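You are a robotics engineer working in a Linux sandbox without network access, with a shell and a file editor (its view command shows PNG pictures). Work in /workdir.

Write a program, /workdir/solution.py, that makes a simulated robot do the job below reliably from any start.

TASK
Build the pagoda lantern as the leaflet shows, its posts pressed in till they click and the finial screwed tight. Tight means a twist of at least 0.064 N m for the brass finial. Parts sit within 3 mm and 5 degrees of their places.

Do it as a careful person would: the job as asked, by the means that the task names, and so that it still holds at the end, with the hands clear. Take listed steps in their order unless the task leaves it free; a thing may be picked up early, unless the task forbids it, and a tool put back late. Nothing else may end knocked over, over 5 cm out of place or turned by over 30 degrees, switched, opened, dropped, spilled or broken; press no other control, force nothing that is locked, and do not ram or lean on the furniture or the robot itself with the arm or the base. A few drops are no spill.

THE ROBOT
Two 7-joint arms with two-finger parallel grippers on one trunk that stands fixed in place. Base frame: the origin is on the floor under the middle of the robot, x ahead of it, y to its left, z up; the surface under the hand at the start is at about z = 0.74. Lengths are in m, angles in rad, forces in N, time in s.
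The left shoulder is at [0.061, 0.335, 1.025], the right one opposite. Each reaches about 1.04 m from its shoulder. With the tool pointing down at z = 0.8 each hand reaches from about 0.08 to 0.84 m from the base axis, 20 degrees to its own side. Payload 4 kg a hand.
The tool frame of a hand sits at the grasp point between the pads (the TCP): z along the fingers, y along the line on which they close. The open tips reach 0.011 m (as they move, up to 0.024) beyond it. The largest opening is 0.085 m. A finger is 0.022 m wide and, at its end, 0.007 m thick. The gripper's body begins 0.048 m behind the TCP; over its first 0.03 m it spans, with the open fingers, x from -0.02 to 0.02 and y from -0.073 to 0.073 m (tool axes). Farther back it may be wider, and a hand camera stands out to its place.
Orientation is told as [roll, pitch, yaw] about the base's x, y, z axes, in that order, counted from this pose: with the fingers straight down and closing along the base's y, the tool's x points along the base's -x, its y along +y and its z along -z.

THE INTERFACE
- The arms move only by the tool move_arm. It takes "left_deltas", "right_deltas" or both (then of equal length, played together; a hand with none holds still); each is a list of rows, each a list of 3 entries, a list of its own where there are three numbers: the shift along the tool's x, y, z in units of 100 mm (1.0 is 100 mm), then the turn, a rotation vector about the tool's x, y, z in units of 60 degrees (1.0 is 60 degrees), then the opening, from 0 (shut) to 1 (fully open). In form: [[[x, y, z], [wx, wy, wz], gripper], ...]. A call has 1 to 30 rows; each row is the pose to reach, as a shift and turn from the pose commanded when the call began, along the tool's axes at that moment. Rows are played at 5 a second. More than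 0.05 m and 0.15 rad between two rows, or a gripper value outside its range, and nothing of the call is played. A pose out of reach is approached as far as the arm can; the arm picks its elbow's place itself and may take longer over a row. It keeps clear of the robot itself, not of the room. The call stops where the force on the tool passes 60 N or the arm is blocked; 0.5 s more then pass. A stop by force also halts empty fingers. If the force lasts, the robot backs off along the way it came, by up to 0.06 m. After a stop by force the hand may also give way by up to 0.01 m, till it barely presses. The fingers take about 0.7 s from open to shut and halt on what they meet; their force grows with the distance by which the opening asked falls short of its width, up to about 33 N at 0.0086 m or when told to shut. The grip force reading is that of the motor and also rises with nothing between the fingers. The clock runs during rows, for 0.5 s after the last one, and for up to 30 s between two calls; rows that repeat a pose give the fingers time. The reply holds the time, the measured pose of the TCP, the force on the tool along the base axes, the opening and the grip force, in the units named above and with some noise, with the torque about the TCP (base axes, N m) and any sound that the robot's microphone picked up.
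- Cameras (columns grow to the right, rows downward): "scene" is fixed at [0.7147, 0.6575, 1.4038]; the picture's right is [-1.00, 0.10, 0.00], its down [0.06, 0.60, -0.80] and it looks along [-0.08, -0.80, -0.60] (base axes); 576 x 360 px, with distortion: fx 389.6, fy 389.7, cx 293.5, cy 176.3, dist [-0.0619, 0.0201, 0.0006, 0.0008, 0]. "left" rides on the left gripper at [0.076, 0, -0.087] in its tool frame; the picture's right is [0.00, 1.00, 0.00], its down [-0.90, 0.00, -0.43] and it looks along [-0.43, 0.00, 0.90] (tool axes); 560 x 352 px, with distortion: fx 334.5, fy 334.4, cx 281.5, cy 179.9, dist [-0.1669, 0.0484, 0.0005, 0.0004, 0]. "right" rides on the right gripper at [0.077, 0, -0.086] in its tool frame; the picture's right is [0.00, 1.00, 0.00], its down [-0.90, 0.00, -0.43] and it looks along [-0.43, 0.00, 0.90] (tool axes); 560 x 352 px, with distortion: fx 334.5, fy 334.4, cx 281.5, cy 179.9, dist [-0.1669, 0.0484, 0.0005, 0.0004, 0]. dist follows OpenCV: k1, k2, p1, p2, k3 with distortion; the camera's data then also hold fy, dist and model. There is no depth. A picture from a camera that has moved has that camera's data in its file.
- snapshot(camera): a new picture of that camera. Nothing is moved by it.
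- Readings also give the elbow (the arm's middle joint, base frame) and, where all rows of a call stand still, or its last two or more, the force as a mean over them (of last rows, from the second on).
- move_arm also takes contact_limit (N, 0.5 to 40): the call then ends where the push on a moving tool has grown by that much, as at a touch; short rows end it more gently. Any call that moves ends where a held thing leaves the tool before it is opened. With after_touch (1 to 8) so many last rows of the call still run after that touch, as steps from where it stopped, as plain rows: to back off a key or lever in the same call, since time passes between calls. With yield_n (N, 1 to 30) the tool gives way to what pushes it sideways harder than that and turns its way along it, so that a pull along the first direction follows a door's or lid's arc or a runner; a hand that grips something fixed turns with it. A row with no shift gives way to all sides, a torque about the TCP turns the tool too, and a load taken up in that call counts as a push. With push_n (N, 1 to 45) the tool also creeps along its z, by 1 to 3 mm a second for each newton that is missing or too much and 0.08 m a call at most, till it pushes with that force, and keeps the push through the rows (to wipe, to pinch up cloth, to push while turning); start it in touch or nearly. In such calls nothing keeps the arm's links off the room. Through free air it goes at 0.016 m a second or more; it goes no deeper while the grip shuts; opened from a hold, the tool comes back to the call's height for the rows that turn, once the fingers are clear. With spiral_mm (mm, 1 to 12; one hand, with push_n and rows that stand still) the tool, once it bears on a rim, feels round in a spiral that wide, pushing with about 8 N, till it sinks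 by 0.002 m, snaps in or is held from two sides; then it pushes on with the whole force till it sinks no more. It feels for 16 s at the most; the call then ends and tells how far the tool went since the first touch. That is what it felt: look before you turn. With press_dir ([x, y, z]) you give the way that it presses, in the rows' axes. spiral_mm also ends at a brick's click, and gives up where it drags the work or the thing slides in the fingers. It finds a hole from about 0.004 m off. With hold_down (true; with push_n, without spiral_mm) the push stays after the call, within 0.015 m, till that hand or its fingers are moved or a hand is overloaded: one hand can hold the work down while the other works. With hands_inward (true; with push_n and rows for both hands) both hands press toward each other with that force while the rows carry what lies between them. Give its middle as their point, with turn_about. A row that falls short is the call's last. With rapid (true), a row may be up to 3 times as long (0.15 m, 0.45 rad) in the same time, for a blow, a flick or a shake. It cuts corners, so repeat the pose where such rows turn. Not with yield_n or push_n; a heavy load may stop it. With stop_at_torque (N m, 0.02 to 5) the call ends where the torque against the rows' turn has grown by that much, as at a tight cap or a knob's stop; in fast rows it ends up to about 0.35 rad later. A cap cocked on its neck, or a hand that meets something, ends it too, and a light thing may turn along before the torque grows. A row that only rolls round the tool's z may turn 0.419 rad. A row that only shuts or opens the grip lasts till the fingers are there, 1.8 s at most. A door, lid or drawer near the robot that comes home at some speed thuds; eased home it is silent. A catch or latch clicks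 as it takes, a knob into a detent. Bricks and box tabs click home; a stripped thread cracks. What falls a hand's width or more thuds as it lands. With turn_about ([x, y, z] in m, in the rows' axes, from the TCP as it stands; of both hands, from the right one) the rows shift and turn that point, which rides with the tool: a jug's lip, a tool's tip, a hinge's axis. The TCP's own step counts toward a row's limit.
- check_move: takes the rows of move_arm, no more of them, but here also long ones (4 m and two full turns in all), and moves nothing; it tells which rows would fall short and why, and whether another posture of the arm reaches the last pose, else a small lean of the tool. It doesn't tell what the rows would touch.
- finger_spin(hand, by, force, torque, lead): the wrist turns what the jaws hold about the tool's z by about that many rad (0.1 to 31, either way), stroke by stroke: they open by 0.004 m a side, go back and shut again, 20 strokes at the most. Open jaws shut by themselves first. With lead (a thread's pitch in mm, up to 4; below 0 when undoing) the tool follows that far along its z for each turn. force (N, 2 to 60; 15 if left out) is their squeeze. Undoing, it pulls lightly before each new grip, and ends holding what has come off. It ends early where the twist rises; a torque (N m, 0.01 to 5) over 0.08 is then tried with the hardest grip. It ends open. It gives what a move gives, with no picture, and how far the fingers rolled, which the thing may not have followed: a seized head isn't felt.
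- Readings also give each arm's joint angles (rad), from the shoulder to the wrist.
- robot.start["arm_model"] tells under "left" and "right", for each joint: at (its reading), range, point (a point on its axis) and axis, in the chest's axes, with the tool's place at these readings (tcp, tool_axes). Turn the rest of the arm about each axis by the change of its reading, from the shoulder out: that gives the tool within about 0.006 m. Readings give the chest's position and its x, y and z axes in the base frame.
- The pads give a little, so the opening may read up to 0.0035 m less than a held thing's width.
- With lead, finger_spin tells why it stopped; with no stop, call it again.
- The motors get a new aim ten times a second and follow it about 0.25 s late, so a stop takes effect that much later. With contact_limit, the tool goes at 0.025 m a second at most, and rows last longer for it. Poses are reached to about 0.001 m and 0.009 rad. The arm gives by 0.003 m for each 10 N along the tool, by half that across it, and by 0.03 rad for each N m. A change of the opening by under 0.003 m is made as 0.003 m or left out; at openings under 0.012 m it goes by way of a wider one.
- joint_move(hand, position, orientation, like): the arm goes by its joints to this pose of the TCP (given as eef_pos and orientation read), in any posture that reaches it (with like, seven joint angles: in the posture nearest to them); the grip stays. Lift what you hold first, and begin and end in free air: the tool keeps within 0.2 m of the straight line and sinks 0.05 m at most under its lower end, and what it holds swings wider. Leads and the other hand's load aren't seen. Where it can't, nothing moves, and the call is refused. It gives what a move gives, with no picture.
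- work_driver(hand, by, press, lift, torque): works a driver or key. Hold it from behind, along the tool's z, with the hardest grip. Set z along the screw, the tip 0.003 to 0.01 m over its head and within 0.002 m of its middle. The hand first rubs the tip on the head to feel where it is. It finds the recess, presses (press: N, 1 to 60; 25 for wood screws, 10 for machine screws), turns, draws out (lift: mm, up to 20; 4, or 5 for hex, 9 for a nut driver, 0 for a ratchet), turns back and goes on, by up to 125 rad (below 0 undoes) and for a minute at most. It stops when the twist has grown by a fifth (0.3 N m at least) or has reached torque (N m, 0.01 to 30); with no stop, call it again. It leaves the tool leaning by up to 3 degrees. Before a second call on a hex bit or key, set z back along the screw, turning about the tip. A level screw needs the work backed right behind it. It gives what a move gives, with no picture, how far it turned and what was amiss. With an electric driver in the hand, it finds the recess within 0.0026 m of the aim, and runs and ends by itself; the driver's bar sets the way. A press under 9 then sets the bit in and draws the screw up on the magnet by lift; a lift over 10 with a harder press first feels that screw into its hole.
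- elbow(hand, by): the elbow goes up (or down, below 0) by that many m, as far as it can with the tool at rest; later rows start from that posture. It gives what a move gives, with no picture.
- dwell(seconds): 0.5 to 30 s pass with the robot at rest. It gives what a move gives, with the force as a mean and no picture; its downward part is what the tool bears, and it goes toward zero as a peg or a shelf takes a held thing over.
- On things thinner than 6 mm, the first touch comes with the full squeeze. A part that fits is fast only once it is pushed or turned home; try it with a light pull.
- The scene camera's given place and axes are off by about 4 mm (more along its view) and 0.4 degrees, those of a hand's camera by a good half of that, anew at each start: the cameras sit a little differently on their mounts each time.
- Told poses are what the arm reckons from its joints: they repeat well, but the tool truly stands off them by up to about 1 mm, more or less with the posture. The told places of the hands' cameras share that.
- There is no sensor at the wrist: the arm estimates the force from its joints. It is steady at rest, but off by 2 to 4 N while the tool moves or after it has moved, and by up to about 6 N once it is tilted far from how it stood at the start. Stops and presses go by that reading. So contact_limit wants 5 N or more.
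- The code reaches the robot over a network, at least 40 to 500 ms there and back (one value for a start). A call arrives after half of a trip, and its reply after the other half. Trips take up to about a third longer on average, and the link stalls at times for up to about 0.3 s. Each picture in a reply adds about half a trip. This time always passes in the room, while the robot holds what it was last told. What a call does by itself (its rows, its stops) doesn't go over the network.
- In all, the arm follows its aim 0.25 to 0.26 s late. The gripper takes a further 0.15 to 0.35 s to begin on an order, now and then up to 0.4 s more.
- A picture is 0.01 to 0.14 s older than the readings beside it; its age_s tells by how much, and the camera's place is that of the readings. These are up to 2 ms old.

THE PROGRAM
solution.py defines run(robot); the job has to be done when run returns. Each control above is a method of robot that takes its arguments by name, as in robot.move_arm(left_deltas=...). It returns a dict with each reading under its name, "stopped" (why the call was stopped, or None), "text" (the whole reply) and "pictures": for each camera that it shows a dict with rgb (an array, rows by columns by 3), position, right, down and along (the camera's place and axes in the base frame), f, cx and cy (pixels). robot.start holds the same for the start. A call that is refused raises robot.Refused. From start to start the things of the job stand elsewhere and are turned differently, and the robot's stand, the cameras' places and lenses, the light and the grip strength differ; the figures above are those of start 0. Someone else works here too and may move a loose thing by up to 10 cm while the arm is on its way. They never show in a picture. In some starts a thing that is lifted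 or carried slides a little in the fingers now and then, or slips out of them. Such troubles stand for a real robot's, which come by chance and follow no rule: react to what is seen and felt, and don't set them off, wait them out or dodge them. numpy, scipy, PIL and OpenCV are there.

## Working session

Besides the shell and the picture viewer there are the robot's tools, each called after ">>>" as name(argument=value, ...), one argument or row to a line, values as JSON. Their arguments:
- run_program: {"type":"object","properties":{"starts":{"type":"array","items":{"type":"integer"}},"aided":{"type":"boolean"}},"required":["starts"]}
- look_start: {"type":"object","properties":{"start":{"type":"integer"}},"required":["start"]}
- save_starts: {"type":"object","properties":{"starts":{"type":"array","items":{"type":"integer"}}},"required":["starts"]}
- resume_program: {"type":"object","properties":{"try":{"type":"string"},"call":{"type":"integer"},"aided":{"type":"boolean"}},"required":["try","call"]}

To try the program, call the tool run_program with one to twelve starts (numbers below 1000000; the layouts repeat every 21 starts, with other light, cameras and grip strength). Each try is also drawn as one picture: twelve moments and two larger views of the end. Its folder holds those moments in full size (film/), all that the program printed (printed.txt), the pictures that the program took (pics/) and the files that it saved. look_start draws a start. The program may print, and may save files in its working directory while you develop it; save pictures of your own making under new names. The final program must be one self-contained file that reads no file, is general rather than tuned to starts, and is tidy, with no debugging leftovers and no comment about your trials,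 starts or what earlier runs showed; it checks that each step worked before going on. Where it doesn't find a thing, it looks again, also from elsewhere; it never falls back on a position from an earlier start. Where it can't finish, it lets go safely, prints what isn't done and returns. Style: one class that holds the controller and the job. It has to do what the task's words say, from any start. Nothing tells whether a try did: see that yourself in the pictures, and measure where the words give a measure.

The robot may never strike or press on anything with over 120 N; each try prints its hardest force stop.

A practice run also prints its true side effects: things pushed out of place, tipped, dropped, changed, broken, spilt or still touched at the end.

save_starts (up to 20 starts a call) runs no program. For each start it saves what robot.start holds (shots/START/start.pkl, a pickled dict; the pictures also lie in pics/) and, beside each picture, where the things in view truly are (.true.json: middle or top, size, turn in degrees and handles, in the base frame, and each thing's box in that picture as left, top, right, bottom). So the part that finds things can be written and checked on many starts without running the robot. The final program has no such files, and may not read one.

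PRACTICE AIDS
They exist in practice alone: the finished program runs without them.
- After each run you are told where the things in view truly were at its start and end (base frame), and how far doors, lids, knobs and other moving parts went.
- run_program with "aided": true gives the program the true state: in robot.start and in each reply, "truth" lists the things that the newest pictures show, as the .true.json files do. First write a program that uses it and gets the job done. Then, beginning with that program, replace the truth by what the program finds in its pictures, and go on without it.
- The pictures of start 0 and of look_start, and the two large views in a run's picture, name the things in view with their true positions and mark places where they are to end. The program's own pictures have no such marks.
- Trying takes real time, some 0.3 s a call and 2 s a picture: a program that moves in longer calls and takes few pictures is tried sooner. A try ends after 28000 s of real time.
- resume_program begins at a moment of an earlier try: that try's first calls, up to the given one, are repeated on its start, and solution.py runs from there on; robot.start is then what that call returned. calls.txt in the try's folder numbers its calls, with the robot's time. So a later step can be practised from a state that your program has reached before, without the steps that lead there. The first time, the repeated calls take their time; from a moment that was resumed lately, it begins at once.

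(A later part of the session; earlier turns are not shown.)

```bash
cd /workdir && cat src/a_head.py src/a2_shapes.py src/b_arm.py
```

```text
"""Builds the pagoda lantern: four posts, the votive, four panes, the roof and the finial.

Poses are 4 x 4 matrices in the base frame. A thing's own frame lies in the middle of its
foot, with z up its axis. Lengths are in m, angles in rad, forces in N.
"""
import re
from copy import copy, deepcopy
from types import SimpleNamespace as Record

import cv2
import numpy as np
from scipy.ndimage import (binary_dilation, binary_opening, distance_transform_edt, gaussian_filter1d, label,
                           maximum_filter)
from scipy.spatial import ConvexHull
from scipy.spatial.transform import Rotation

HANDS = ("left", "right")
UP = np.array([0.0, 0.0, 1.0])
TABLE = 0.74

# The arm and the gripper.
UPPER_ARM, FOREARM, WRIST, REACH = 0.4208, 0.3143, 0.3095, 0.731
FULL_OPENING, PAD = 0.085, 0.011
GIVE = 0.0008  # how far the arm's aim lies beyond the tool for each N of a push
FLIP = np.diag([1.0, -1.0, -1.0, 1.0])

# The map of the table: its corner, the size of a cell, the number of cells, and every other cell's place.
MAP_CORNER, CELL, MAP_SIZE = np.array([0.3, -0.7]), 0.002, (400, 700)
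MAP_POINTS = np.dstack([MAP_CORNER + CELL * np.dstack(np.indices(MAP_SIZE)), np.zeros(MAP_SIZE)])[::2, ::2]

# The room that each thing takes, as boxes (half length, half width, bottom, top).
BOXES = {
    "plinth": [(0.072, 0.072, 0.0, 0.024), (0.026, 0.026, 0.024, 0.033)],
    "post": [(0.008, 0.008, 0.0, 0.117)],
    "votive": [(0.02, 0.02, 0.0, 0.06)],
    "pane": [(0.0455, 0.0015, 0.0, 0.094)],
    "roof": [(0.081, 0.081, 0.0, 0.03), (0.048, 0.048, 0.03, 0.046), (0.028, 0.028, 0.046, 0.06),
             (0.016, 0.016, 0.06, 0.08), (0.003, 0.003, 0.08, 0.089)],
    "finial": [(0.0135, 0.0135, 0.0, 0.04)],
    "post block": [(0.055, 0.055, 0.0, 0.022)],
    "pane block": [(0.055, 0.095, 0.0, 0.026)],
}

# How each part is held: its width and the jaws' gap around it, the height of the grip on it, how far the
# fingertips reach past that, their least height over its foot, the number of ways round, the greatest lean.
GRIPS = {
    "plinth": Record(width=0.05, gap=0.07, height=0.03, depth=PAD, floor=0.0255, ways=12, lean=0.31),
    "post": Record(width=0.016, gap=0.032, height=0.099, depth=PAD, floor=0.004, ways=4, lean=1.05),
    "votive": Record(width=0.04, gap=0.054, height=0.05, depth=PAD, floor=0.003, ways=24, lean=1.05),
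    "pane": Record(width=0.003, gap=0.018, height=0.077, depth=PAD, floor=0.003, ways=2, lean=0.85),
    "roof": Record(width=0.032, gap=0.052, height=0.07, depth=PAD, floor=0.0605, ways=4, lean=0.75),
    "finial": Record(width=0.027, gap=0.044, height=0.022, depth=0.016, floor=0.0025, ways=36, lean=1.05),
}

# The parts in the leaflet's order: how far above its seat each enters, from what height up it counts as snagged,
# the push with which it then feels for the way in, and how far short of its seat it may be let go.
PARTS = {
    "post": Record(entry=0.011, snag=0.004, push=12, short=0.004),
    "votive": Record(entry=0.009, snag=0.004, push=8, short=0.004),
    "pane": Record(entry=0.105, snag=0.09, push=6, short=0.05),
    "roof": Record(entry=0.01, snag=0.007, push=8, short=0.007),
    "finial": Record(entry=0.003, snag=0.002, push=8, short=0.006),
}
STUD_HEIGHT, THREAD_LENGTH, THREAD_PITCH = 0.086, 0.006, 0.001
TIGHT = 0.13  # N m: twice the twist that is asked for
SLIDE = 0.01  # room for a carried part to slide down in the fingers
DEEPER = 0.017  # how much deeper, and so more safely, a pane is held where there is room
SPARE_REACH = 0.007  # reach that a rehearsal leaves unused
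SCATTER = 0.17  # how far from the hand a part that slips out may come to rest
STOPOVER = 3.0  # the cost of putting a part down on its way
PATIENCE = 7  # the number of setbacks over one part after which the job is given up

# How freely a fit may shift and turn a thing on the table, in a holder, in the hand or fallen, and a camera.
ON_TABLE = np.array([0.003, 0.003, 0.0, 0.0, 0.0, 0.1])
IN_PLACE = np.array([0.001, 0.001, 0.0, 0.0, 0.0, 0.02])
SLIDING = np.array([0.001, 0.001, 0.005, 0.0, 0.0, 0.02])
ANYHOW = np.array([0.005, 0.005, 0.005, 0.05, 0.05, 0.05])
ON_MOUNT = np.array([0.002, 0.002, 0.003, 0.004, 0.004, 0.004])


class Setback(Exception):
    """Something went otherwise than planned, so the table has to be looked over anew."""


def pose(x=0.0, y=0.0, z=0.0, yaw=0.0, lean=0.0, side=0.0):
    """The pose, or an array of poses, at a point and turned by yaw, then lean, then side."""
    x, y, z, yaw, lean, side = np.broadcast_arrays(x, y, z, yaw, lean, side)
    turns = Rotation.from_euler("ZYX", np.stack([yaw, -lean, side], -1).reshape(-1, 3))
    result = np.tile(np.eye(4), x.shape + (1, 1))
    result[..., :3, :3] = turns.as_matrix().reshape(x.shape + (3, 3))
    result[..., :3, 3] = np.stack([x, y, z], -1)
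    return result


def tool(*numbers, **named):
    """A pose of the tool: fingers down, the camera on the side of yaw, the fingers leaning there."""
    return pose(*numbers, **named) @ FLIP


def tool_numbers(tools, near=0.0):
    """The inverse of tool(), with the yaw that lies nearest to the given one."""
    yaw = near + wrap(np.arctan2(tools[..., 1, 0], tools[..., 0, 0]) - near)
    lean = np.arcsin(np.clip(tools[..., 2, 0], -1, 1))
    side = np.arctan2(-tools[..., 2, 1], -tools[..., 2, 2])
    return np.concatenate([tools[..., :3, 3], np.stack([yaw, lean, side], -1)], -1)


def wrap(angle):
    return (angle + np.pi) % (2 * np.pi) - np.pi


def unit(vectors):
    return vectors / (np.linalg.norm(vectors, axis=-1, keepdims=True) + 1e-12)


def raised(poses, by):
    return pose(z=by) @ poses


def placed(poses, points):
    """Points given in the frame of a pose, or of each pose, in the base frame."""
    return points @ np.swapaxes(poses[..., :3, :3], -1, -2) + poses[..., None, :3, 3]


def distance(first, second):
    return np.linalg.norm(first[..., :3, 3] - second[..., :3, 3], axis=-1)


def yaw_of(frame):
    return np.arctan2(frame[1, 0], frame[0, 0])


def upright(frame):
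    return frame[2, 2] > 0.9


def look_up(table_map, points):
    """The values of a map of the table under points."""
    cells = np.clip(np.round((points[..., :2] - MAP_CORNER) / CELL).astype(int), 0, np.array(MAP_SIZE) - 1)
    return table_map[cells[..., 0], cells[..., 1]]


def box_points(box, count=2):
    """A grid of points that fills a box, with so many along each edge."""
    length, width, bottom, top = box
    steps = np.linspace(-1, 1, count)
    return np.array([(length * a, width * b, (bottom + top + (top - bottom) * c) / 2)
                     for a in steps for b in steps for c in steps])


def middle(thing):
    return placed(thing.pose, box_points(BOXES[thing.kind][0])).mean(0)


def fingertip(opening):
    """How far the fingertips reach beyond the TCP."""
    return np.sqrt(0.0575 ** 2 - (opening / 2 - 0.0057) ** 2) - 0.033


def hand_points(opening):
    """Points on the fingers, and on the rest of the hand, in the tool frame."""
    half, tip = opening / 2, fingertip(opening)
    outline = [(0, 0, 11), (7, 0, 11), (0, 8, 11), (8, 8, 11), (0, 16, 11), (10, 16, 11),
               (0, 26, 11), (12, 26, 11), (0, 37, 11), (8, 40, 19), (15, 42, 19), (24, 44, 13),
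               (32, 51, 13), (36, 60, 10), (6, 52, 19), (18, 54, 19)]
    fingers = [(a * width / 1e3, b * (half + out / 1e3), tip - back / 1e3)
               for out, back, width in outline for a in (-1, 0, 1) for b in (-1, 1)]
    body = [(x, y, -0.048) for x in (-0.02, 0, 0.02) for y in np.linspace(-1, 1, 9) * (half + 0.04)]
    body += [(x, y, z) for x in (-0.02, 0.02) for y in np.linspace(-0.066, 0.066, 9) for z in (-0.062, -0.08)]
    body += [(x, y, -0.087 + 0.47 * (x - 0.076)) for x in np.linspace(0.04, 0.1, 5) for y in (-0.021, 0, 0.021)]
    body += [(x, y, z) for x, z in ((0.108, -0.1), (-0.045, -0.1), (-0.068, -0.1), (-0.068, -0.12),
                                    (-0.068, -0.14)) for y in (-0.024, -0.008, 0.008, 0.024)]
    body += [(0.09, y, z) for y in np.linspace(-0.045, 0.045, 5) for z in (-0.15, -0.19)]
    body += [(0.046 * np.cos(a), 0.046 * np.sin(a), z) for a in np.arange(10) * np.pi / 5
             for z in np.linspace(-0.095, -0.35, 11)]
    return np.array(fingers), np.array(body)


def stances(kind):
    """The ways in which a thing can stand or lie on the table."""
    lying = {"post": (0.0079, np.pi / 2, 0.06), "votive": (0.02, np.pi / 2, 0.03), "finial": (0.0135, 1.47, 0.022)}
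    if kind not in lying:
        return [pose(z=TABLE)]
    height, tilt, centre = lying[kind]
    return [pose(z=TABLE), pose(z=TABLE + height, lean=tilt) @ pose(z=-centre)]


def kit():
    """The things of the job, as yet unplaced, with the posts and the panes in their blocks.

    Each has its holder, whether it is home in the lantern, how far short of home it was left, and where
    it was last held.
    """
    def thing(kind, x=0.0, y=0.0, z=0.0, holder=None):
        return Record(kind=kind, pose=pose(x, y, TABLE + z), holder=holder, home=False, short=0.0, last_held=None)

    posts, panes = thing("post block"), thing("pane block")
    return [thing("plinth"), thing("roof"), posts, panes, thing("votive"), thing("finial"),
            *(thing("post", x, y, 0.01, posts) for x in (-0.03, 0.03) for y in (-0.03, 0.03)),
            *(thing("pane", 0.0, y, 0.006, panes) for y in (-0.075, -0.025, 0.025, 0.075))]


def seats(kind):
    """Where parts of a kind belong, in the plinth's frame: a list of places, each in every way round."""
    quarters = np.arange(4) * np.pi / 2
    if kind == "post":
        return [pose(yaw=turn) @ pose(0.05, 0.05, 0.013, quarters) for turn in quarters]
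    if kind == "pane":
        return [pose(yaw=turn) @ pose(0.0, 0.05, 0.024, quarters[::2]) for turn in quarters]
    if kind == "roof":
        return [pose(z=0.119, yaw=quarters)]
    height = 0.024 if kind == "votive" else 0.119 + STUD_HEIGHT
    return [pose(z=height, yaw=np.arange(12) * np.pi / 6)]


def solid(colour, points, sharp=True):
    """A convex piece of a thing; its outline is fitted to pictures if it is sharp."""
    hull = ConvexHull(points)
    return Record(colour=colour, points=np.array(points)[hull.vertices], sharp=sharp,
                  planes=np.unique(hull.equations.round(7), axis=0))


def slab(length, width, bottom, top, x=0.0, y=0.0):
    """The corners of a box that is given in mm."""
    return (box_points((length, width, bottom, top)) + (x, y, 0)) / 1e3


def lathed(*profile, sides=32):
    """Points on a turned shape whose radii and heights are given in mm."""
    angles = np.arange(sides) * 2 * np.pi / sides
    return np.array([(radius * np.cos(a), radius * np.sin(a), z) for radius, z in profile for a in angles]) / 1e3


def rods(radius, *path):
    """Straight pieces of a round rod along a level or sloping path that is given in mm."""
    pieces = []
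    for start, end in zip(np.array(path[:-1]), np.array(path[1:])):
        x, y, z = end - start
        frame = pose(*start / 1e3, np.arctan2(y, x), np.arctan2(z, np.hypot(x, y)) - np.pi / 2)
        pieces.append(placed(frame, lathed((radius, 0), (radius, np.linalg.norm(end - start)), sides=12)))
    return pieces


def fourfold(colour, *pieces):
    """Solids that repeat at every quarter turn."""
    return [solid(colour, placed(pose(yaw=turn * np.pi / 2), points)) for points in pieces for turn in range(4)]


# What each thing looks like.
SHAPES = {
    "plinth": [solid("brass", slab(72, 72, 0, 6)), solid("blue", slab(68, 68, 6, 24)),
               solid("brass", lathed((26, 24), (26, 33))), solid("blue", lathed((21, 32), (21, 33.02)), False),
               *fourfold("hole", slab(5.9, 5.9, 23, 24.02, 50, 50))],
    "post": [solid("blue", slab(4, 4, 11, 117)), solid("blue", slab(5, 5, 0, 11)),
             *fourfold("blue", np.vstack([slab(2.8, 2.8, 12, 111, 5.05, 5.05), slab(1.8, 1.8, 117, 117, 6.05, 6.05)]))],
    "votive": [solid("pink", lathed((20, 0), (20, 57.8), (18.3, 59.5)))],
    "pane": [solid("white", np.vstack([slab(45.5, 1.6, 3.5, 90.5), slab(42, 1.6, 0, 94)]))],
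    "roof": [solid("blue", np.vstack([slab(80, 80, 6, 14), slab(48, 48, 24, 24)]), False),
             solid("blue", np.vstack([slab(48, 48, 24, 24), slab(16, 16, 54, 54)]), False),
             solid("blue", slab(16, 16, 54, 80), False), solid("brass", lathed((2.9, 80), (2.9, 88), sides=12)),
             *fourfold("brass", *rods(1.5, (17, 17, 57.5), (32, 32, 41), (48, 48, 29), (64, 64, 24), (78, 78, 27)))],
    "finial": [solid("brass", lathed((11.9, 0), (11.9, 3), (8, 5.6), sides=20)),
               solid("brass", lathed((8, 3), (8, 14), sides=20)),
               solid("brass", lathed((8.3, 11), (10.5, 14), (12.5, 18), (13.3, 22), (12.7, 26), (10.2, 31), (5.8, 36),
                                     (0.9, 40), sides=24))],
    "post block": [solid("wood", slab(54.9, 54.9, 0, 22)), *fourfold("hole", slab(6, 6, 21, 22.02, 30, 30))],
    "pane block": [solid("wood", slab(54.9, 94.9, 0, 26)),
                   *[solid("hole", slab(46.5, 1.8, 25, 26.02, 0, y)) for y in (-75, -25, 25, 75)]],
}


def hand_shape(opening):
    """The fingers as the hand's own camera sees them, in the tool frame."""
    half, tip = opening * 500, fingertip(opening) * 1e3
    pieces = ([(-0.5, -0.5, 11.5), (8, -0.5, 11.5), (-0.5, 38, 11.5), (14, 38, 11.5), (13, 22, 11.5)],
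              [(5, 36, 20), (5, 58, 20), (20, 58, 20), (20, 36, 20)],
              [(14, 36, 14), (14, 60, 14), (30, 40, 14), (62 - half / 2, 66, 14), (62 - half / 2, 85, 14)])
    return [solid("hand", np.array([(a * width, side * (half + out), tip - back) for out, back, width in piece
                                    for a in (-1, 1)]) / 1e3) for piece in pieces for side in (-1, 1)]


def cast(origin, rays, bodies):
    """What each ray meets first among bodies (pose, solids): the body's number, its colour and the distance."""
    owner, colour = np.full(len(rays), -1), np.full(len(rays), "", "U5")
    depth = np.full(len(rays), np.inf)
    for number, (frame, solids) in enumerate(bodies):
        start, along = (origin - frame[:3, 3]) @ frame[:3, :3], rays @ frame[:3, :3]
        for piece in solids:
            rate = along @ piece.planes[:, :3].T + 1e-12
            reach = -(start @ piece.planes[:, :3].T + piece.planes[:, 3]) / rate
            enter, leave = np.where(rate < 0, reach, 0).max(1), np.where(rate < 0, np.inf, reach).min(1)
            hit = enter < np.minimum(leave, depth)
            owner[hit], colour[hit], depth[hit] = number, piece.colour, enter[hit]
    return owner, colour, depth


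def told_camera(picture):
    """The pose of a picture's camera as the robot tells it."""
    frame, axes = pose(*picture["position"]), [picture[axis] for axis in ("right", "down", "along")]
    frame[:3, :3] = Rotation.from_matrix(np.transpose(axes)).as_matrix()
    return frame


def project(view, camera, points):
    """The pixels at which a camera sees points."""
    local = (points - camera[:3, 3]) @ camera[:3, :3]
    x, y = np.moveaxis(np.clip(local[..., :2] / np.maximum(local[..., 2:], 1e-3), -1.5, 1.5), -1, 0)
    k1, k2, p1, p2, k3 = view.distortion
    r = x * x + y * y
    scale = 1 + r * (k1 + r * (k2 + r * k3))
    bent = x * scale + 2 * p1 * x * y + p2 * (r + 2 * x * x), y * scale + p1 * (r + 2 * y * y) + 2 * p2 * x * y
    return np.stack(bent, -1) * view.lens.diagonal()[:2] + view.lens[:2, 2]


def rays_through(view, camera, pixels):
    """The directions in which a camera sees pixels."""
    flat = cv2.undistortPointsIter(pixels.reshape(-1, 1, 2).astype(float), view.lens, view.distortion, None, None,
                                   (cv2.TERM_CRITERIA_COUNT, 12, 0)).reshape(-1, 2)
    return unit(np.column_stack([flat, np.ones(len(flat))])) @ camera[:3, :3].T


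def nudge(numbers):
    """The pose of a small shift and a small rotation vector."""
    result = pose(*numbers[:3])
    result[:3, :3] = Rotation.from_rotvec(numbers[3:]).as_matrix()
    return result


# For each material, the least and the greatest logarithm of red over green, and of blue over green.
COLOURS = {"blue": (-0.35, 0.17, 0.08, 1.5), "brass": (0.06, 0.5, -2.0, -0.38), "wood": (0.13, 0.3, -0.42, -0.15),
           "pink": (0.09, 0.45, -0.06, 0.15), "table": (-0.06, 0.06, -0.07, 0.07)}


def likeness(colours, name):
    """How far colours are that of a material, from 0 to 1; holes and white count against the rest of their row."""
    if name in ("hole", "white"):
        level = np.log(colours[..., 2 if name == "white" else 1] + 8)
        return np.clip(2 * (level - level.mean(-1, keepdims=True)) * (1 if name == "white" else -1) + 0.5, -1, 2)
    red, green, blue = np.moveaxis(np.log(colours + 8), -1, 0)
    least_red, most_red, least_blue, most_blue = COLOURS[name]
    inside = np.min([red - green - least_red, most_red - red + green,
                     blue - green - least_blue, most_blue - blue + green], 0)
    return np.clip(0.5 + inside / 0.06, 0, 1)


class LanternBuilder:
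    """The controller of both arms, and the job."""

    def __init__(self, robot):
        self.robot = robot
        self.reading = robot.start
        chest, axes = np.array(robot.start["chest position"]), np.array(robot.start["chest axes"])
        self.shoulder = {hand: chest + robot.start["arm_model"][hand]["point"][1] @ axes for hand in HANDS}
        self.aim = {hand: self.measured(hand) for hand in HANDS}
        self.opening = {hand: FULL_OPENING for hand in HANDS}
        self.rig, self.mount, self.balance = {}, {}, {}
        self.reach = REACH
        self.held = None
        self.clicked = False
        self.things = kit()
        self.plinth = self.things[0]
        self.clutter = np.full(MAP_SIZE, TABLE + 0.13, np.float32)
        self.bare = None

    # ---------------------------------------------------------------- moving the arms

    def call(self, control, **arguments):
        """Uses a control of the robot, keeps its readings and tells whether it was stopped."""
        self.reading = {**self.reading, **getattr(self.robot, control)(**arguments)}
        self.clicked |= bool(re.search("heard:.*(snap|click)", self.reading["text"]))
        return bool(self.reading["stopped"])

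    def measured(self, hand):
        roll, pitch, yaw = self.reading[hand + "_orientation"]
        return pose(*self.reading[hand + "_eef_pos"], yaw, -pitch, roll) @ tool(yaw=np.pi)

    def bearing(self, hand, frame):
        x, y = frame[:2, 3] - self.shoulder[hand][:2]
        return np.arctan2(y, x)

    def nearest_hand(self, thing):
        return min(HANDS, key=lambda hand: np.linalg.norm(thing.pose[:3, 3] - self.shoulder[hand]))

    def line(self, hand, start, end, step=0.04, turn_step=0.135):
        """Poses from start to end, turning the way round that keeps the wrist off its stop."""
        first, last = (tool_numbers(frame, self.bearing(hand, frame)) for frame in (start, end))
        change = last - first
        turn = np.hypot(change[3], np.linalg.norm(change[4:])) + 0.5 * min(abs(change[3]), abs(change[5]))
        count = int(max(np.linalg.norm(change[:3]) / step, turn / turn_step)) + 1
        return tool(*(first + change * np.linspace(0, 1, count + 1)[1:, None]).T)

    def play(self, hand, poses, **options):
        """Moves through the poses and tells whether it was stopped on the way."""
        for first in range(0, len(poses), 20):
            part = np.array(poses[first:first + 20])
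            rows = [[(10 * step[:3, 3]).tolist(),
                     (Rotation.from_matrix(step[:3, :3]).as_rotvec() * 3 / np.pi).tolist(),
                     self.opening[hand] / FULL_OPENING] for step in np.linalg.inv(self.aim[hand]) @ part]
            stopped = self.call("move_arm", **{hand + "_deltas": rows}, **options)
            stopped = stopped or "out of reach" in self.reading["text"]
            self.aim[hand] = self.measured(hand) if stopped or "push_n" in options else part[-1]
            self.check_hold()
            if stopped:
                return True
        return False

    def check_hold(self):
        """Makes sure that a held thing is still there; one that isn't is first looked for where it came from."""
        held = self.held
        if held and self.reading[held.hand + "_opening"] < 0.35 * GRIPS[held.thing.kind].width:
            held.thing.last_held = self.measured(held.hand)[:2, 3]
            held.thing.pose, held.thing.holder, self.held = held.origin, held.holder, None
            raise Setback(f"the {held.thing.kind} slipped out of the fingers")

    def trim(self, hand, share):
        """In free air, takes a share of the tool's error for a slip in the reckoning of its aim."""
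        aim = tool_numbers(self.aim[hand])
        self.aim[hand] = tool(*(aim + share * (tool_numbers(self.measured(hand), aim[3]) - aim)))

    def fly(self, hand, poses):
        """Moves through poses that lie in free air."""
        if self.play(hand, poses):
            raise Setback(f"the {hand} hand was stopped on its way")
        self.trim(hand, 0.6)

    def move(self, hand, target, step=0.025):
        self.fly(hand, self.line(hand, self.aim[hand], target, step))

    def feel(self, hand, target, limit=6.0, step=0.004):
        """Moves straight until it touches something, and tells whether it did."""
        return self.play(hand, self.line(hand, self.aim[hand], target, step), contact_limit=limit)

    def push(self, hand, force, rows, **options):
        """Pushes straight down with a force for the time of so many rows."""
        down = (-self.aim[hand][2, :3]).tolist()
        self.play(hand, [self.aim[hand]] * rows, push_n=force, press_dir=down, **options)

    def jaws(self, hand, opening):
        """Sets the jaws, waits for them and tells the width between them."""
        if opening != self.opening[hand]:
            self.opening[hand] = opening
            self.play(hand, [self.aim[hand]] * 3)
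        return self.reading[hand + "_opening"]

    def swing(self, hand, target):
        """Goes by the joints into a posture with the elbow up and the wrist in mid range."""
        angles = Rotation.from_matrix((target @ tool(yaw=np.pi))[:3, :3]).as_euler("xyz")
        self.call("joint_move", hand=hand, position=target[:3, 3].tolist(), orientation=angles.tolist(),
                  like=[0.0, 0.5, -0.2, 1.5, 0.1, 1.0, 0.0])
        self.aim[hand] = self.measured(hand)

    def rest_pose(self, hand):
        return tool(0.5, 1.35 * self.shoulder[hand][1], 1.03, 0.0, 0.2)

    def rest(self, hand):
        if distance(self.aim[hand], self.rest_pose(hand)) > 0.05:
            self.fly(hand, self.route(hand, self.aim[hand], self.rest_pose(hand), self.things))

    def twisted(self, hand):
        """Whether the elbow has drifted far out or the wrist has turned over."""
        angles = self.reading[hand + "_joint angles"]
        return abs(angles[2]) > 1.45 or abs(angles[4]) > 1.9 or angles[5] < -0.05

    def unwind(self, hand):
        """Rises well clear of the table and swings back into a good posture."""
        high = raised(self.rest_pose(hand), 0.1)
        self.play(hand, self.line(hand, self.aim[hand], raised(self.aim[hand], high[2, 3] - self.aim[hand][2, 3])))
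        self.swing(hand, high)

    def travel(self, hand, target, opening=None):
        """Goes over everything on the table to the target, or as near above it as is clear, and sets the jaws."""
        self.rest(HANDS[hand == "left"])
        others = [thing for thing in self.things if not (self.held and thing is self.held.thing)]
        for _ in range(2):
            if self.twisted(hand):
                self.unwind(hand)
            self.fly(hand, self.route(hand, self.aim[hand], target, others, self.held, opening))
            if not self.twisted(hand):
                break
        if opening is not None:
            self.jaws(hand, opening)
```

```bash
cd /workdir && cat src/c_plan.py src/d1_fit.py
```

```text
    # ---------------------------------------------------------------- planning

    def strain(self, hand, tools, least_bend=0.2):
        """How awkward each pose of the tool is for an arm; infinite where it is out of reach."""
        x, y, z, point = np.moveaxis(tools[..., :3, :], -1, 0)
        span = point - WRIST * z - self.shoulder[hand]
        reach, along = np.linalg.norm(span, axis=-1), unit(span)
        down = unit(along * along[..., 2:] - UP)
        cosine = np.clip((FOREARM ** 2 + reach ** 2 - UPPER_ARM ** 2) / (2 * FOREARM * reach), -1, 1)[..., None]
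        forearm = cosine * along + np.sqrt(1 - cosine ** 2) * down
        bend = np.arccos(np.clip((forearm * z).sum(-1), -1, 1))
        roll = np.arctan2((forearm * y).sum(-1), (forearm * x).sum(-1))
        level = np.cross(along, down)
        twist = np.arctan2((z * level).sum(-1), (z * np.cross(level, forearm)).sum(-1))
        lean, side = np.arcsin(np.clip(x[..., 2], -1, 1)), np.arcsin(np.clip(y[..., 2], -1, 1))
        cost = ((np.maximum(reach - 0.68, 0) / 0.04) ** 2 + (np.maximum(reach - 0.722, 0) / 0.002) ** 2
                + (roll / 2.2) ** 2 + (twist / 1.5) ** 2 + (np.maximum(0.8 - bend, 0) / 0.4) ** 2
                + ((lean - 0.2) / 0.5) ** 2 + (side / 0.1) ** 2)
        possible = ((reach < self.reach) & (reach > 0.32) & (bend > least_bend) & (bend < 1.92) & (abs(roll) < 2.6)
                    & (abs(twist) < 1.9) & (z[..., 2] < -0.45) & (lean > -0.66) & (abs(side) < 0.2))
        return np.where(possible, cost, np.inf)

    def heights(self, things):
        """The map of how high things stand on the table."""
        heights = self.clutter.copy()
        solids = [placed(thing.pose, box_points(box)) for thing in things for box in BOXES[thing.kind]]
        for corners in sorted(solids, key=lambda corners: corners[:, 2].max()):
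            cells = np.round((corners[:, 1::-1] - MAP_CORNER[::-1]) / CELL * 16).astype(np.int32)
            cv2.fillConvexPoly(heights, cv2.convexHull(cells), float(corners[:, 2].max()), shift=4)
        return np.maximum(heights, self.clutter)

    @staticmethod
    def padded(heights, margin):
        """A map of heights that has grown by a margin to all sides."""
        size = 2 * int(margin / CELL) + 1
        return cv2.dilate(heights, np.ones((size, size), np.uint8)) + margin

    @staticmethod
    def headroom(tools, points, heights):
        """How far the tool could sink from each pose before one of the points meets the map."""
        spots = placed(tools.astype(np.float32), points.astype(np.float32))
        return (spots[..., 2] - look_up(heights, spots)).min(-1)

    def crowding(self, tools, opening, things):
        """The cost of standing so near to the things; infinite where the hand would touch them."""
        fingers, body = hand_points(opening)
        heights = self.heights(things)
        cost = np.zeros(len(tools))
        for margin, price in ((0.0025, np.inf), (0.005, 2.0), (0.009, 1.0)):
            fine, wide = self.padded(heights, margin), self.padded(heights, margin + 0.004)
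            fine[fine < TABLE + margin + 0.001] = TABLE + 0.002
            open_yet = np.flatnonzero(cost == 0)
            for part in np.array_split(open_yet, len(open_yet) // 2000 + 1):
                near = np.minimum(self.headroom(tools[part], fingers, fine), self.headroom(tools[part], body, wide))
                cost[part[near < 0]] = price
        return cost

    def arch(self, hand, start, end, points, heights):
        """Poses that lead from the start to above the end, no higher than the points need to clear the map."""
        ground = np.concatenate([[start], self.line(hand, start, end, 0.008, 0.045)])
        needed = ground[:, 2, 3] - np.minimum(self.headroom(ground, points, heights), 0)
        ramps = 0.012 * abs(np.subtract.outer(*[np.arange(len(ground))] * 2))
        needed = (needed - ramps).max(1)
        needed = np.minimum(np.maximum.accumulate(needed), np.maximum.accumulate(needed[::-1])[::-1])
        top = raised(ground, needed - ground[:, 2, 3])
        final = raised(end, max(-self.headroom(end, points, heights), 0))
        return np.array([*self.line(hand, start, top[0], 0.02), *top[:-1:3], top[-1],
                         *self.line(hand, top[-1], final, 0.025)])

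    def route(self, hand, start, end, things, held=None, opening=None):
        """Poses that lead over all things to above the end, by a detour where the arm needs one."""
        heights = self.padded(self.heights(things), 0.013)
        if held:
            boxes = [placed(np.linalg.inv(held.grip), box_points(box, 5)) for box in BOXES[held.thing.kind]]
            points, heights = np.vstack([*hand_points(GRIPS[held.thing.kind].gap), *boxes]), heights + held.slide
        else:
            points = np.vstack(hand_points(self.opening[hand]) + hand_points(opening or self.opening[hand]))
        direct = self.arch(hand, start, end, points, heights)
        if np.isfinite(self.strain(hand, direct)).all():
            return direct
        for share, lean in ((0.5, 0.4), (0.0, 0.4), (1.0, 0.4)):
            between = start + share * (end - start)
            stop = tool(*between[:2, 3], max(start[2, 3], end[2, 3]), self.bearing(hand, between), lean)
            first = self.arch(hand, start, stop, points, heights)
            detour = np.concatenate([first, self.arch(hand, first[-1], end, points, heights)])
            if np.isfinite(self.strain(hand, detour)).all():
                return detour
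        return direct

    @staticmethod
    def grips(kind, stance):
        """Poses of the tool that would hold a thing that stands or lies like this, in the thing's frame.

        The plinth is held by the flats of its ring; a lying post may also be held crosswise anywhere down its length.
        """
        rule = GRIPS[kind]
        ways = (np.arange(rule.ways) + (0.5 if kind == "plinth" else 0.0)) * 2 * np.pi / rule.ways
        downs = np.arange(0.0, 0.09, 0.0135) if kind == "post" and not upright(stance) else [0.0]
        ways, leans, downs = np.meshgrid(ways, np.arange(-31, 32) / 10, downs)
        tip = fingertip(rule.width)
        points = stance @ tool(z=rule.height - downs, yaw=ways, lean=leans)[(downs == 0) | (abs(np.sin(leans)) > 0.8)]
        ahead, aside, along = points[:, 2, :3].T
        points = points[(ahead > -0.6) & (abs(aside) < 0.2) & (along < -np.cos(rule.lean))]
        tools = points @ pose(z=rule.depth - tip)
        lowest = placed(tools, box_points((PAD, rule.gap / 2 + 0.007, tip, tip)))[..., 2].min(-1)
        foot = stance[2, 3] if upright(stance) else points[:, 2, 3] - rule.width / 2
        return np.linalg.inv(stance) @ raised(tools, np.maximum(foot + rule.floor - lowest, 0))

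    def handling(self, kind, poses, grips, things, deeper=0.0):
        """The cost of holding a thing among others and lifting it off, for each hand, pose of the thing and grip."""
        tools, lift = poses[:, None] @ grips, 0.132 + deeper if kind == "pane" else 0.06
        cost = np.array([self.strain(hand, tools) + self.strain(hand, raised(tools, lift)) for hand in HANDS]) / 2
        usable = np.isfinite(cost).any(0)
        cost[:, usable] += self.crowding(tools[usable], GRIPS[kind].gap, things)
        return cost

    def onward(self, kind, poses, goals, later, things):
        """The least cost of moving a thing from each of these poses to a goal, with the goal's later cost."""
        if not len(poses) or not len(goals):
            return np.full(len(poses), np.inf)
        grips = self.grips(kind, poses[0])
        putting = (self.handling(kind, goals, grips, things) + later[:, None]).min(1)
        usable = np.isfinite(putting).any(0)
        cost = self.handling(kind, poses, grips[usable], things) + putting[:, None, usable]
        return cost.min((0, 2), initial=np.inf)

    def plan(self, choices, goals, things, later=None):
        """The easiest way to take one of the choices to one of the goals, or None."""
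        options, panes = [], [thing for thing in choices if thing.kind == "pane"]
        for thing, deeper in [(thing, 0.0) for thing in choices] + [(pane, DEEPER) for pane in panes]:
            others = [other for other in things if other is not thing]
            grips = raised(self.grips(thing.kind, thing.pose), -deeper)
            taking = self.handling(thing.kind, thing.pose[None], grips, others, deeper)
            usable = np.isfinite(taking).any((0, 1))
            grips = grips[usable]
            cost = taking[..., usable] + self.handling(thing.kind, goals, grips, others, deeper) - 3 * deeper / DEEPER
            if later is not None:
                cost += later[:, None]
            for index in np.argsort(cost, axis=None)[:min(60, np.isfinite(cost).sum())]:
                hand, goal, grip = np.unravel_index(index, cost.shape)
                options.append(Record(cost=cost[hand, goal, grip], hand=HANDS[hand], thing=thing, others=others,
                                      goal=goal, grip=grips[grip], slide=SLIDE + deeper))
        for plan in sorted(options, key=lambda option: option.cost):
            take, put = plan.thing.pose @ plan.grip, goals[plan.goal] @ plan.grip
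            if np.isfinite(self.strain(plan.hand, self.route(plan.hand, take, put, plan.others, plan))).all():
                return plan
        return None

    def easiest(self, tools, things=None):
        """The hand, and the pose among these, that suit best for work with shut fingers."""
        crowded = 0.0 if things is None else self.crowding(tools, 0.0, things)
        costs = np.array([self.strain(hand, raised(tools, 0.02)) + crowded for hand in HANDS])
        if not np.isfinite(costs).any():
            raise Setback("a place is out of reach")
        hand, index = np.unravel_index(costs.argmin(), costs.shape)
        return HANDS[hand], tools[index]

    @staticmethod
    def loose(kind, things):
        """The things of a kind that are not on the plinth, which is the first of all things."""
        return [thing for thing in things if thing.kind == kind and thing.holder is not things[0]]

    def free_seats(self, kind, things):
        """The seats of a kind that are still empty, in the plinth's frame."""
        plinth = things[0]
        taken = [thing.pose for thing in things if thing.kind == kind and thing.holder is plinth]
        return [seat for seat in seats(kind) if all(distance(plinth.pose @ seat[0], other) > 0.02 for other in taken)]

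    def next_plan(self, parts, things):
        """The way to fill the hardest free seat that one of these like parts can fill at one go, or None."""
        kind, plans = parts[0].kind, []
        choices = [part for part in parts if upright(part.pose) or kind == "post"]
        for seat in self.free_seats(kind, things):
            plan = self.plan(choices, things[0].pose @ seat, things)
            if plan:
                plans.append(Record(**vars(plan), seat=seat[plan.goal]))
        return max(plans, key=lambda plan: plan.cost, default=None)

    def rehearse(self, place):
        """Plans the lantern with its plinth at a place: the hardest step's cost, and all things after it."""
        planner = copy(self)
        things, hardest, planner.reach = deepcopy(self.things), 0.0, REACH - SPARE_REACH
        things[0].pose = place
        for kind in ("post", "votive", "pane", "roof"):
            for thing in self.loose(kind, things):
                plan = Record(thing=thing, seat=seats(kind)[0][0], cost=0.0)
                if kind in ("post", "pane"):
                    plan = planner.next_plan(self.loose(kind, things), things)
                if plan is None:
                    return np.inf, things
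                plan.thing.pose, plan.thing.holder, hardest = place @ plan.seat, things[0], max(hardest, plan.cost)
        return hardest, things

    def plinth_places(self):
        """Clear places near the plinth, those first from which its sides are easiest to reach."""
        plinth = self.plinth
        shifts = [(0.0, 0.0)] + [(r * np.cos(a), r * np.sin(a)) for r in (0.015, 0.03, 0.044, 0.07, 0.1)
                                 for a in np.arange(12) * np.pi / 6]
        moves = np.array([(*shift, turn) for shift in shifts for turn in (0, -0.15, 0.15, -0.3, 0.3, -0.45, 0.45)])
        places = pose(moves[:, 0], moves[:, 1]) @ plinth.pose @ pose(yaw=moves[:, 2])
        size = np.hypot(moves[:, 0], moves[:, 1])
        cost = 15 * size + 10 * (size > 0.045) + abs(moves[:, 2])
        grips = tool(z=GRIPS["pane"].height + 0.13, lean=np.arange(7) / 10)
        cost += np.max([np.min([self.strain(hand, places[:, None, None] @ seat[:, None] @ grips).min((1, 2))
                                for hand in HANDS], 0) for seat in seats("pane")], 0)
        others = self.heights([thing for thing in self.things if thing is not plinth])
        outline = box_points(BOXES["plinth"][0], 15)
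        for margin, price in ((0.02, 0.5), (0.006, np.inf)):
            cost[self.headroom(places, outline, self.padded(others, margin)) < -margin - 0.002] += price
        return places[np.argsort(cost)[:np.isfinite(cost).sum()]]

    def spots(self, things, count=14):
        """Points of the bare table with much room round them, and not far from the robot or the plinth."""
        free = self.bare & (self.heights(things) <= TABLE)
        room = cv2.distanceTransform(np.pad(free, 1).astype(np.uint8), cv2.DIST_L2, 5)[1:-1, 1:-1] * CELL
        points = MAP_CORNER + CELL * np.dstack(np.indices(MAP_SIZE))
        stretch = np.min([np.linalg.norm(points - self.shoulder[hand][:2], axis=-1) for hand in HANDS], 0) - 0.68
        detour = np.linalg.norm(points - self.plinth.pose[:2, 3], axis=-1) - 0.4
        score = np.minimum(room, 0.08) - 0.5 * np.maximum(stretch, 0) - 0.2 * np.maximum(detour, 0)
        score[room < 0.035] = -np.inf
        spots = []
        while len(spots) < count and np.isfinite(score).any():
            spots.append(points[np.unravel_index(score.argmax(), MAP_SIZE)])
            score[np.linalg.norm(points - spots[-1], axis=-1) < 0.03] = -np.inf
        if not spots:
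            raise Setback("there is no room on the table")
        return np.array(spots)

    def stopovers(self, thing, goals, others):
        """Poses on the table by way of which a thing can get to the goals among others, and the cost from each."""
        around = others + [other for other in self.things if other is not thing]
        x, y = self.spots(around).T[:, :, None]
        floor = self.padded(self.heights(around), 0.008)

        def spread(stance):
            poses = (pose(x, y, 0.0, np.arange(16) * np.pi / 8) @ stance).reshape(-1, 4, 4)
            return poses, self.headroom(poses, box_points(BOXES[thing.kind][0], 9), floor) > -0.018

        def usable(poses, clear, cost):
            keep = clear & np.isfinite(cost)
            return poses[keep], cost[keep] + STOPOVER

        poses, cost = goals, np.zeros(len(goals))
        if thing.kind not in ("post", "pane"):
            standing, clear = spread(pose(z=TABLE))
            alike = 16 if GRIPS[thing.kind].ways > 4 else 1
            onward = np.repeat(self.onward(thing.kind, standing[::alike], poses, cost, others), alike)
            poses, cost = usable(standing, clear, onward)
        if not upright(thing.pose):
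            lying, clear = spread(stances(thing.kind)[-1])
            lying, further = usable(lying, clear, self.onward(thing.kind, lying, poses, cost, others))
            poses, cost = np.concatenate([poses, lying]), np.concatenate([cost, further])
        return poses[cost > 0], cost[cost > 0]

    # ---------------------------------------------------------------- fitting shapes to pictures

    def look(self, hand):
        """Takes a picture with a hand's camera; a held thing is taken to have moved along with that camera."""
        self.call("snapshot", camera=hand)
        picture = self.reading["pictures"][hand]
        lens = np.array([[picture["f"], 0, picture["cx"]], [0, picture["fy"], picture["cy"]], [0, 0, 1]])
        view = Record(hand=hand, rgb=picture["rgb"].astype(np.float32), told=told_camera(picture), lens=lens,
                      distortion=np.array(picture["dist"], float), opening=self.reading[hand + "_opening"],
                      tool=self.measured(hand))
        if self.held:
            self.held.thing.pose = view.told @ self.rig[hand] @ np.linalg.inv(self.held.grip)
            self.held.grip = np.linalg.inv(self.held.thing.pose) @ view.tool
        self.rig[hand] = np.linalg.inv(view.told) @ view.tool
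        return view

    def camera(self, view):
        return view.told @ self.mount[view.hand]

    def sample(self, view, pixels):
        """The picture's colours at pixels, balanced so that the table is grey."""
        columns, rows = np.moveaxis(pixels.astype(np.float32), -1, 0)
        colours = cv2.remap(view.rgb, columns, rows, cv2.INTER_LINEAR, borderMode=cv2.BORDER_REPLICATE)
        return colours * self.balance[view.hand]

    def scene(self, view, things):
        """The bodies in a picture: the given things, then all others, then the hand."""
        others = [other for other in self.things if not any(other is thing for thing in things)]
        return [(thing.pose, SHAPES[thing.kind]) for thing in things + others] + [(view.tool, hand_shape(view.opening))]

    def outline(self, view, things):
        """Points on the things' visible outlines, with their pixels, normals and the colours on both sides."""
        camera, points, tangents, inner = self.camera(view), [], [], []
        for thing in things:
            for piece in SHAPES[thing.kind]:
                corners = placed(thing.pose, piece.points)
                local = (corners - camera[:3, 3]) @ camera[:3, :3]
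                if piece.sharp and local[:, 2].min() > 0.02:
                    flat = (local[:, :2] / local[:, 2:] * view.lens[0, 0]).astype(np.float32)
                    ring = cv2.convexHull(flat, returnPoints=False).ravel()
                    ring = np.append(ring, ring[0])
                    lengths = np.append(0, np.cumsum(np.linalg.norm(np.diff(flat[ring], axis=0), axis=1)))
                    side, share = np.divmod(np.interp(np.arange(1, lengths[-1], 3), lengths, range(len(ring))), 1)
                    start, end = corners[ring[side.astype(int)]], corners[ring[side.astype(int) + 1]]
                    points += list(start + share[:, None] * (end - start))
                    tangents += list(unit(end - start))
                    inner += [piece.colour] * len(side)
        points, tangents, inner = np.reshape(points, (-1, 3)), np.reshape(tangents, (-1, 3)), np.array(inner, "U5")
        pixels = project(view, camera, points)
        normals = unit(project(view, camera, points + 1e-4 * tangents) - pixels) @ [[0, -1], [1, 0]]
        shown = np.flatnonzero(((pixels > 3) & (pixels < np.array(view.rgb.shape[1::-1]) - 4)).all(1))
        outer = inner.copy()
        if len(shown):
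            probes = pixels[shown] + np.array([-1.6, 0.3, 2.0])[:, None, None] * normals[shown]
            hits = cast(camera[:3, 3], rays_through(view, camera, probes), self.scene(view, things))
            owner, colour, depth = (hit.reshape(3, -1) for hit in hits)
            outer[shown] = colour[2]
            far = np.linalg.norm(points[shown] - camera[:3, 3], axis=1)
            shown = shown[(owner[0] < len(things)) & (colour[0] == inner[shown]) & (depth[0] > far - 0.03)
                          & (colour[1:] != inner[shown]).all(0) & (colour != "hand").all(0)]
        return Record(points=points[shown], pixels=pixels[shown], normals=normals[shown],
                      inner=inner[shown], outer=outer[shown])

    def edges(self, view, things, reach):
        """Looks across the things' outlines, as far as the reach, for the edges that the picture has."""
        marks = self.outline(view, things)
        marks.found = np.zeros(len(marks.points), bool)
        if not len(marks.points):
            return marks
        far = np.linalg.norm(marks.points.mean(0) - view.told[:3, 3])
        span = max(reach * view.lens[0, 0] / far, 2.0)
        steps = np.arange(-span - 1.5, span + 1.51, 0.25)
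        lines = marks.pixels[:, None] + steps[:, None] * marks.normals[:, None]
        along = marks.normals[:, None, ::-1] * (1, -1)
        colours = sum(self.sample(view, lines + shift * along) for shift in (-1, 0, 1)) / 3
        change = np.zeros(colours[:, 12:, 0].shape)
        for names, sign in ((marks.inner, 1), (marks.outer, -1)):
            for name in set(names):
                like = likeness(colours[names == name], name or "table")
                change[names == name] += np.maximum(sign * (like[:, :-12] - like[:, 12:]), 0)
        slope = 4 * np.linalg.norm(gaussian_filter1d(colours, 2.4, axis=1, order=1), axis=-1)[:, 6:-6]
        peak = (slope[:, 1:-1] >= slope[:, :-2]) & (slope[:, 1:-1] > slope[:, 2:])
        strength = peak * (slope * np.minimum(change, 1))[:, 1:-1]
        best = (strength / (1 + (steps[7:-7] / span) ** 2)).argmax(1)
        before, at, after = (np.take_along_axis(slope, best[:, None] + step, 1)[:, 0] for step in range(3))
        offsets = steps[best + 7] + 0.125 * (before - after) / np.minimum(before - 2 * at + after, -1e-6)
        marks.pixels = marks.pixels + offsets[:, None] * marks.normals
        marks.found = strength[np.arange(len(best)), best] > 4
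        return marks

    def fit(self, thing, views, slack, reach=0.008, mount_slack=0.0):
        """Moves a thing and what it holds till their outlines lie on the pictures' edges; tells the share that does.

        The slack says how freely it shifts along, and turns about, the base's axes; the mount's slack says
        the same of the camera of the first view.
        """
        things = self.group(thing)
        hand, scales = views[0].hand, np.concatenate([slack, mount_slack * np.ones(6)])
        for share in (1, 0.6, 0.3, 0.1, 0.05):
            marks = [self.edges(view, things, share * reach) for view in views]
            pivot = pose(*middle(thing))

            def errors(change):
                motion, mount = pivot @ nudge(change[:6]) @ np.linalg.inv(pivot), nudge(change[6:])
                return np.concatenate([((project(view, self.camera(view) @ mount, placed(motion, mark.points))
                                         - mark.pixels) * mark.normals).sum(1)[mark.found]
                                       for view, mark in zip(views, marks)])

            start, step = errors(np.zeros(12)), np.zeros(12)
            slopes = np.column_stack([(errors(0.01 * change) - start) / 0.01 for change in np.diag(scales)])
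            for width in np.geomspace(max(2 * np.abs(start).mean() if len(start) else 0, 0.5), 0.4 + share, 8):
                weighted = slopes.T / (1 + ((start + slopes @ step) / width) ** 2)
                step = np.linalg.solve(weighted @ slopes + np.eye(12), -weighted @ start)
            left = errors(step * scales)
            self.put(thing, pivot @ nudge((step * scales)[:6]) @ np.linalg.inv(pivot) @ thing.pose)
            self.mount[hand] = self.mount[hand] @ nudge((step * scales)[6:])
        return (abs(left) < 1).sum() / max(sum(len(mark.found) for mark in marks), 20)

    def best_fit(self, thing, starts, views, slack, reach):
        """Fits a single part from each of several poses, leaves it at the best fit and tells that one's share."""
        fits = []
        for start in starts:
            thing.pose = start
            fits.append((self.fit(thing, views, slack, reach), thing.pose))
        share, thing.pose = max(fits, key=lambda fit: fit[0])
        return share
```

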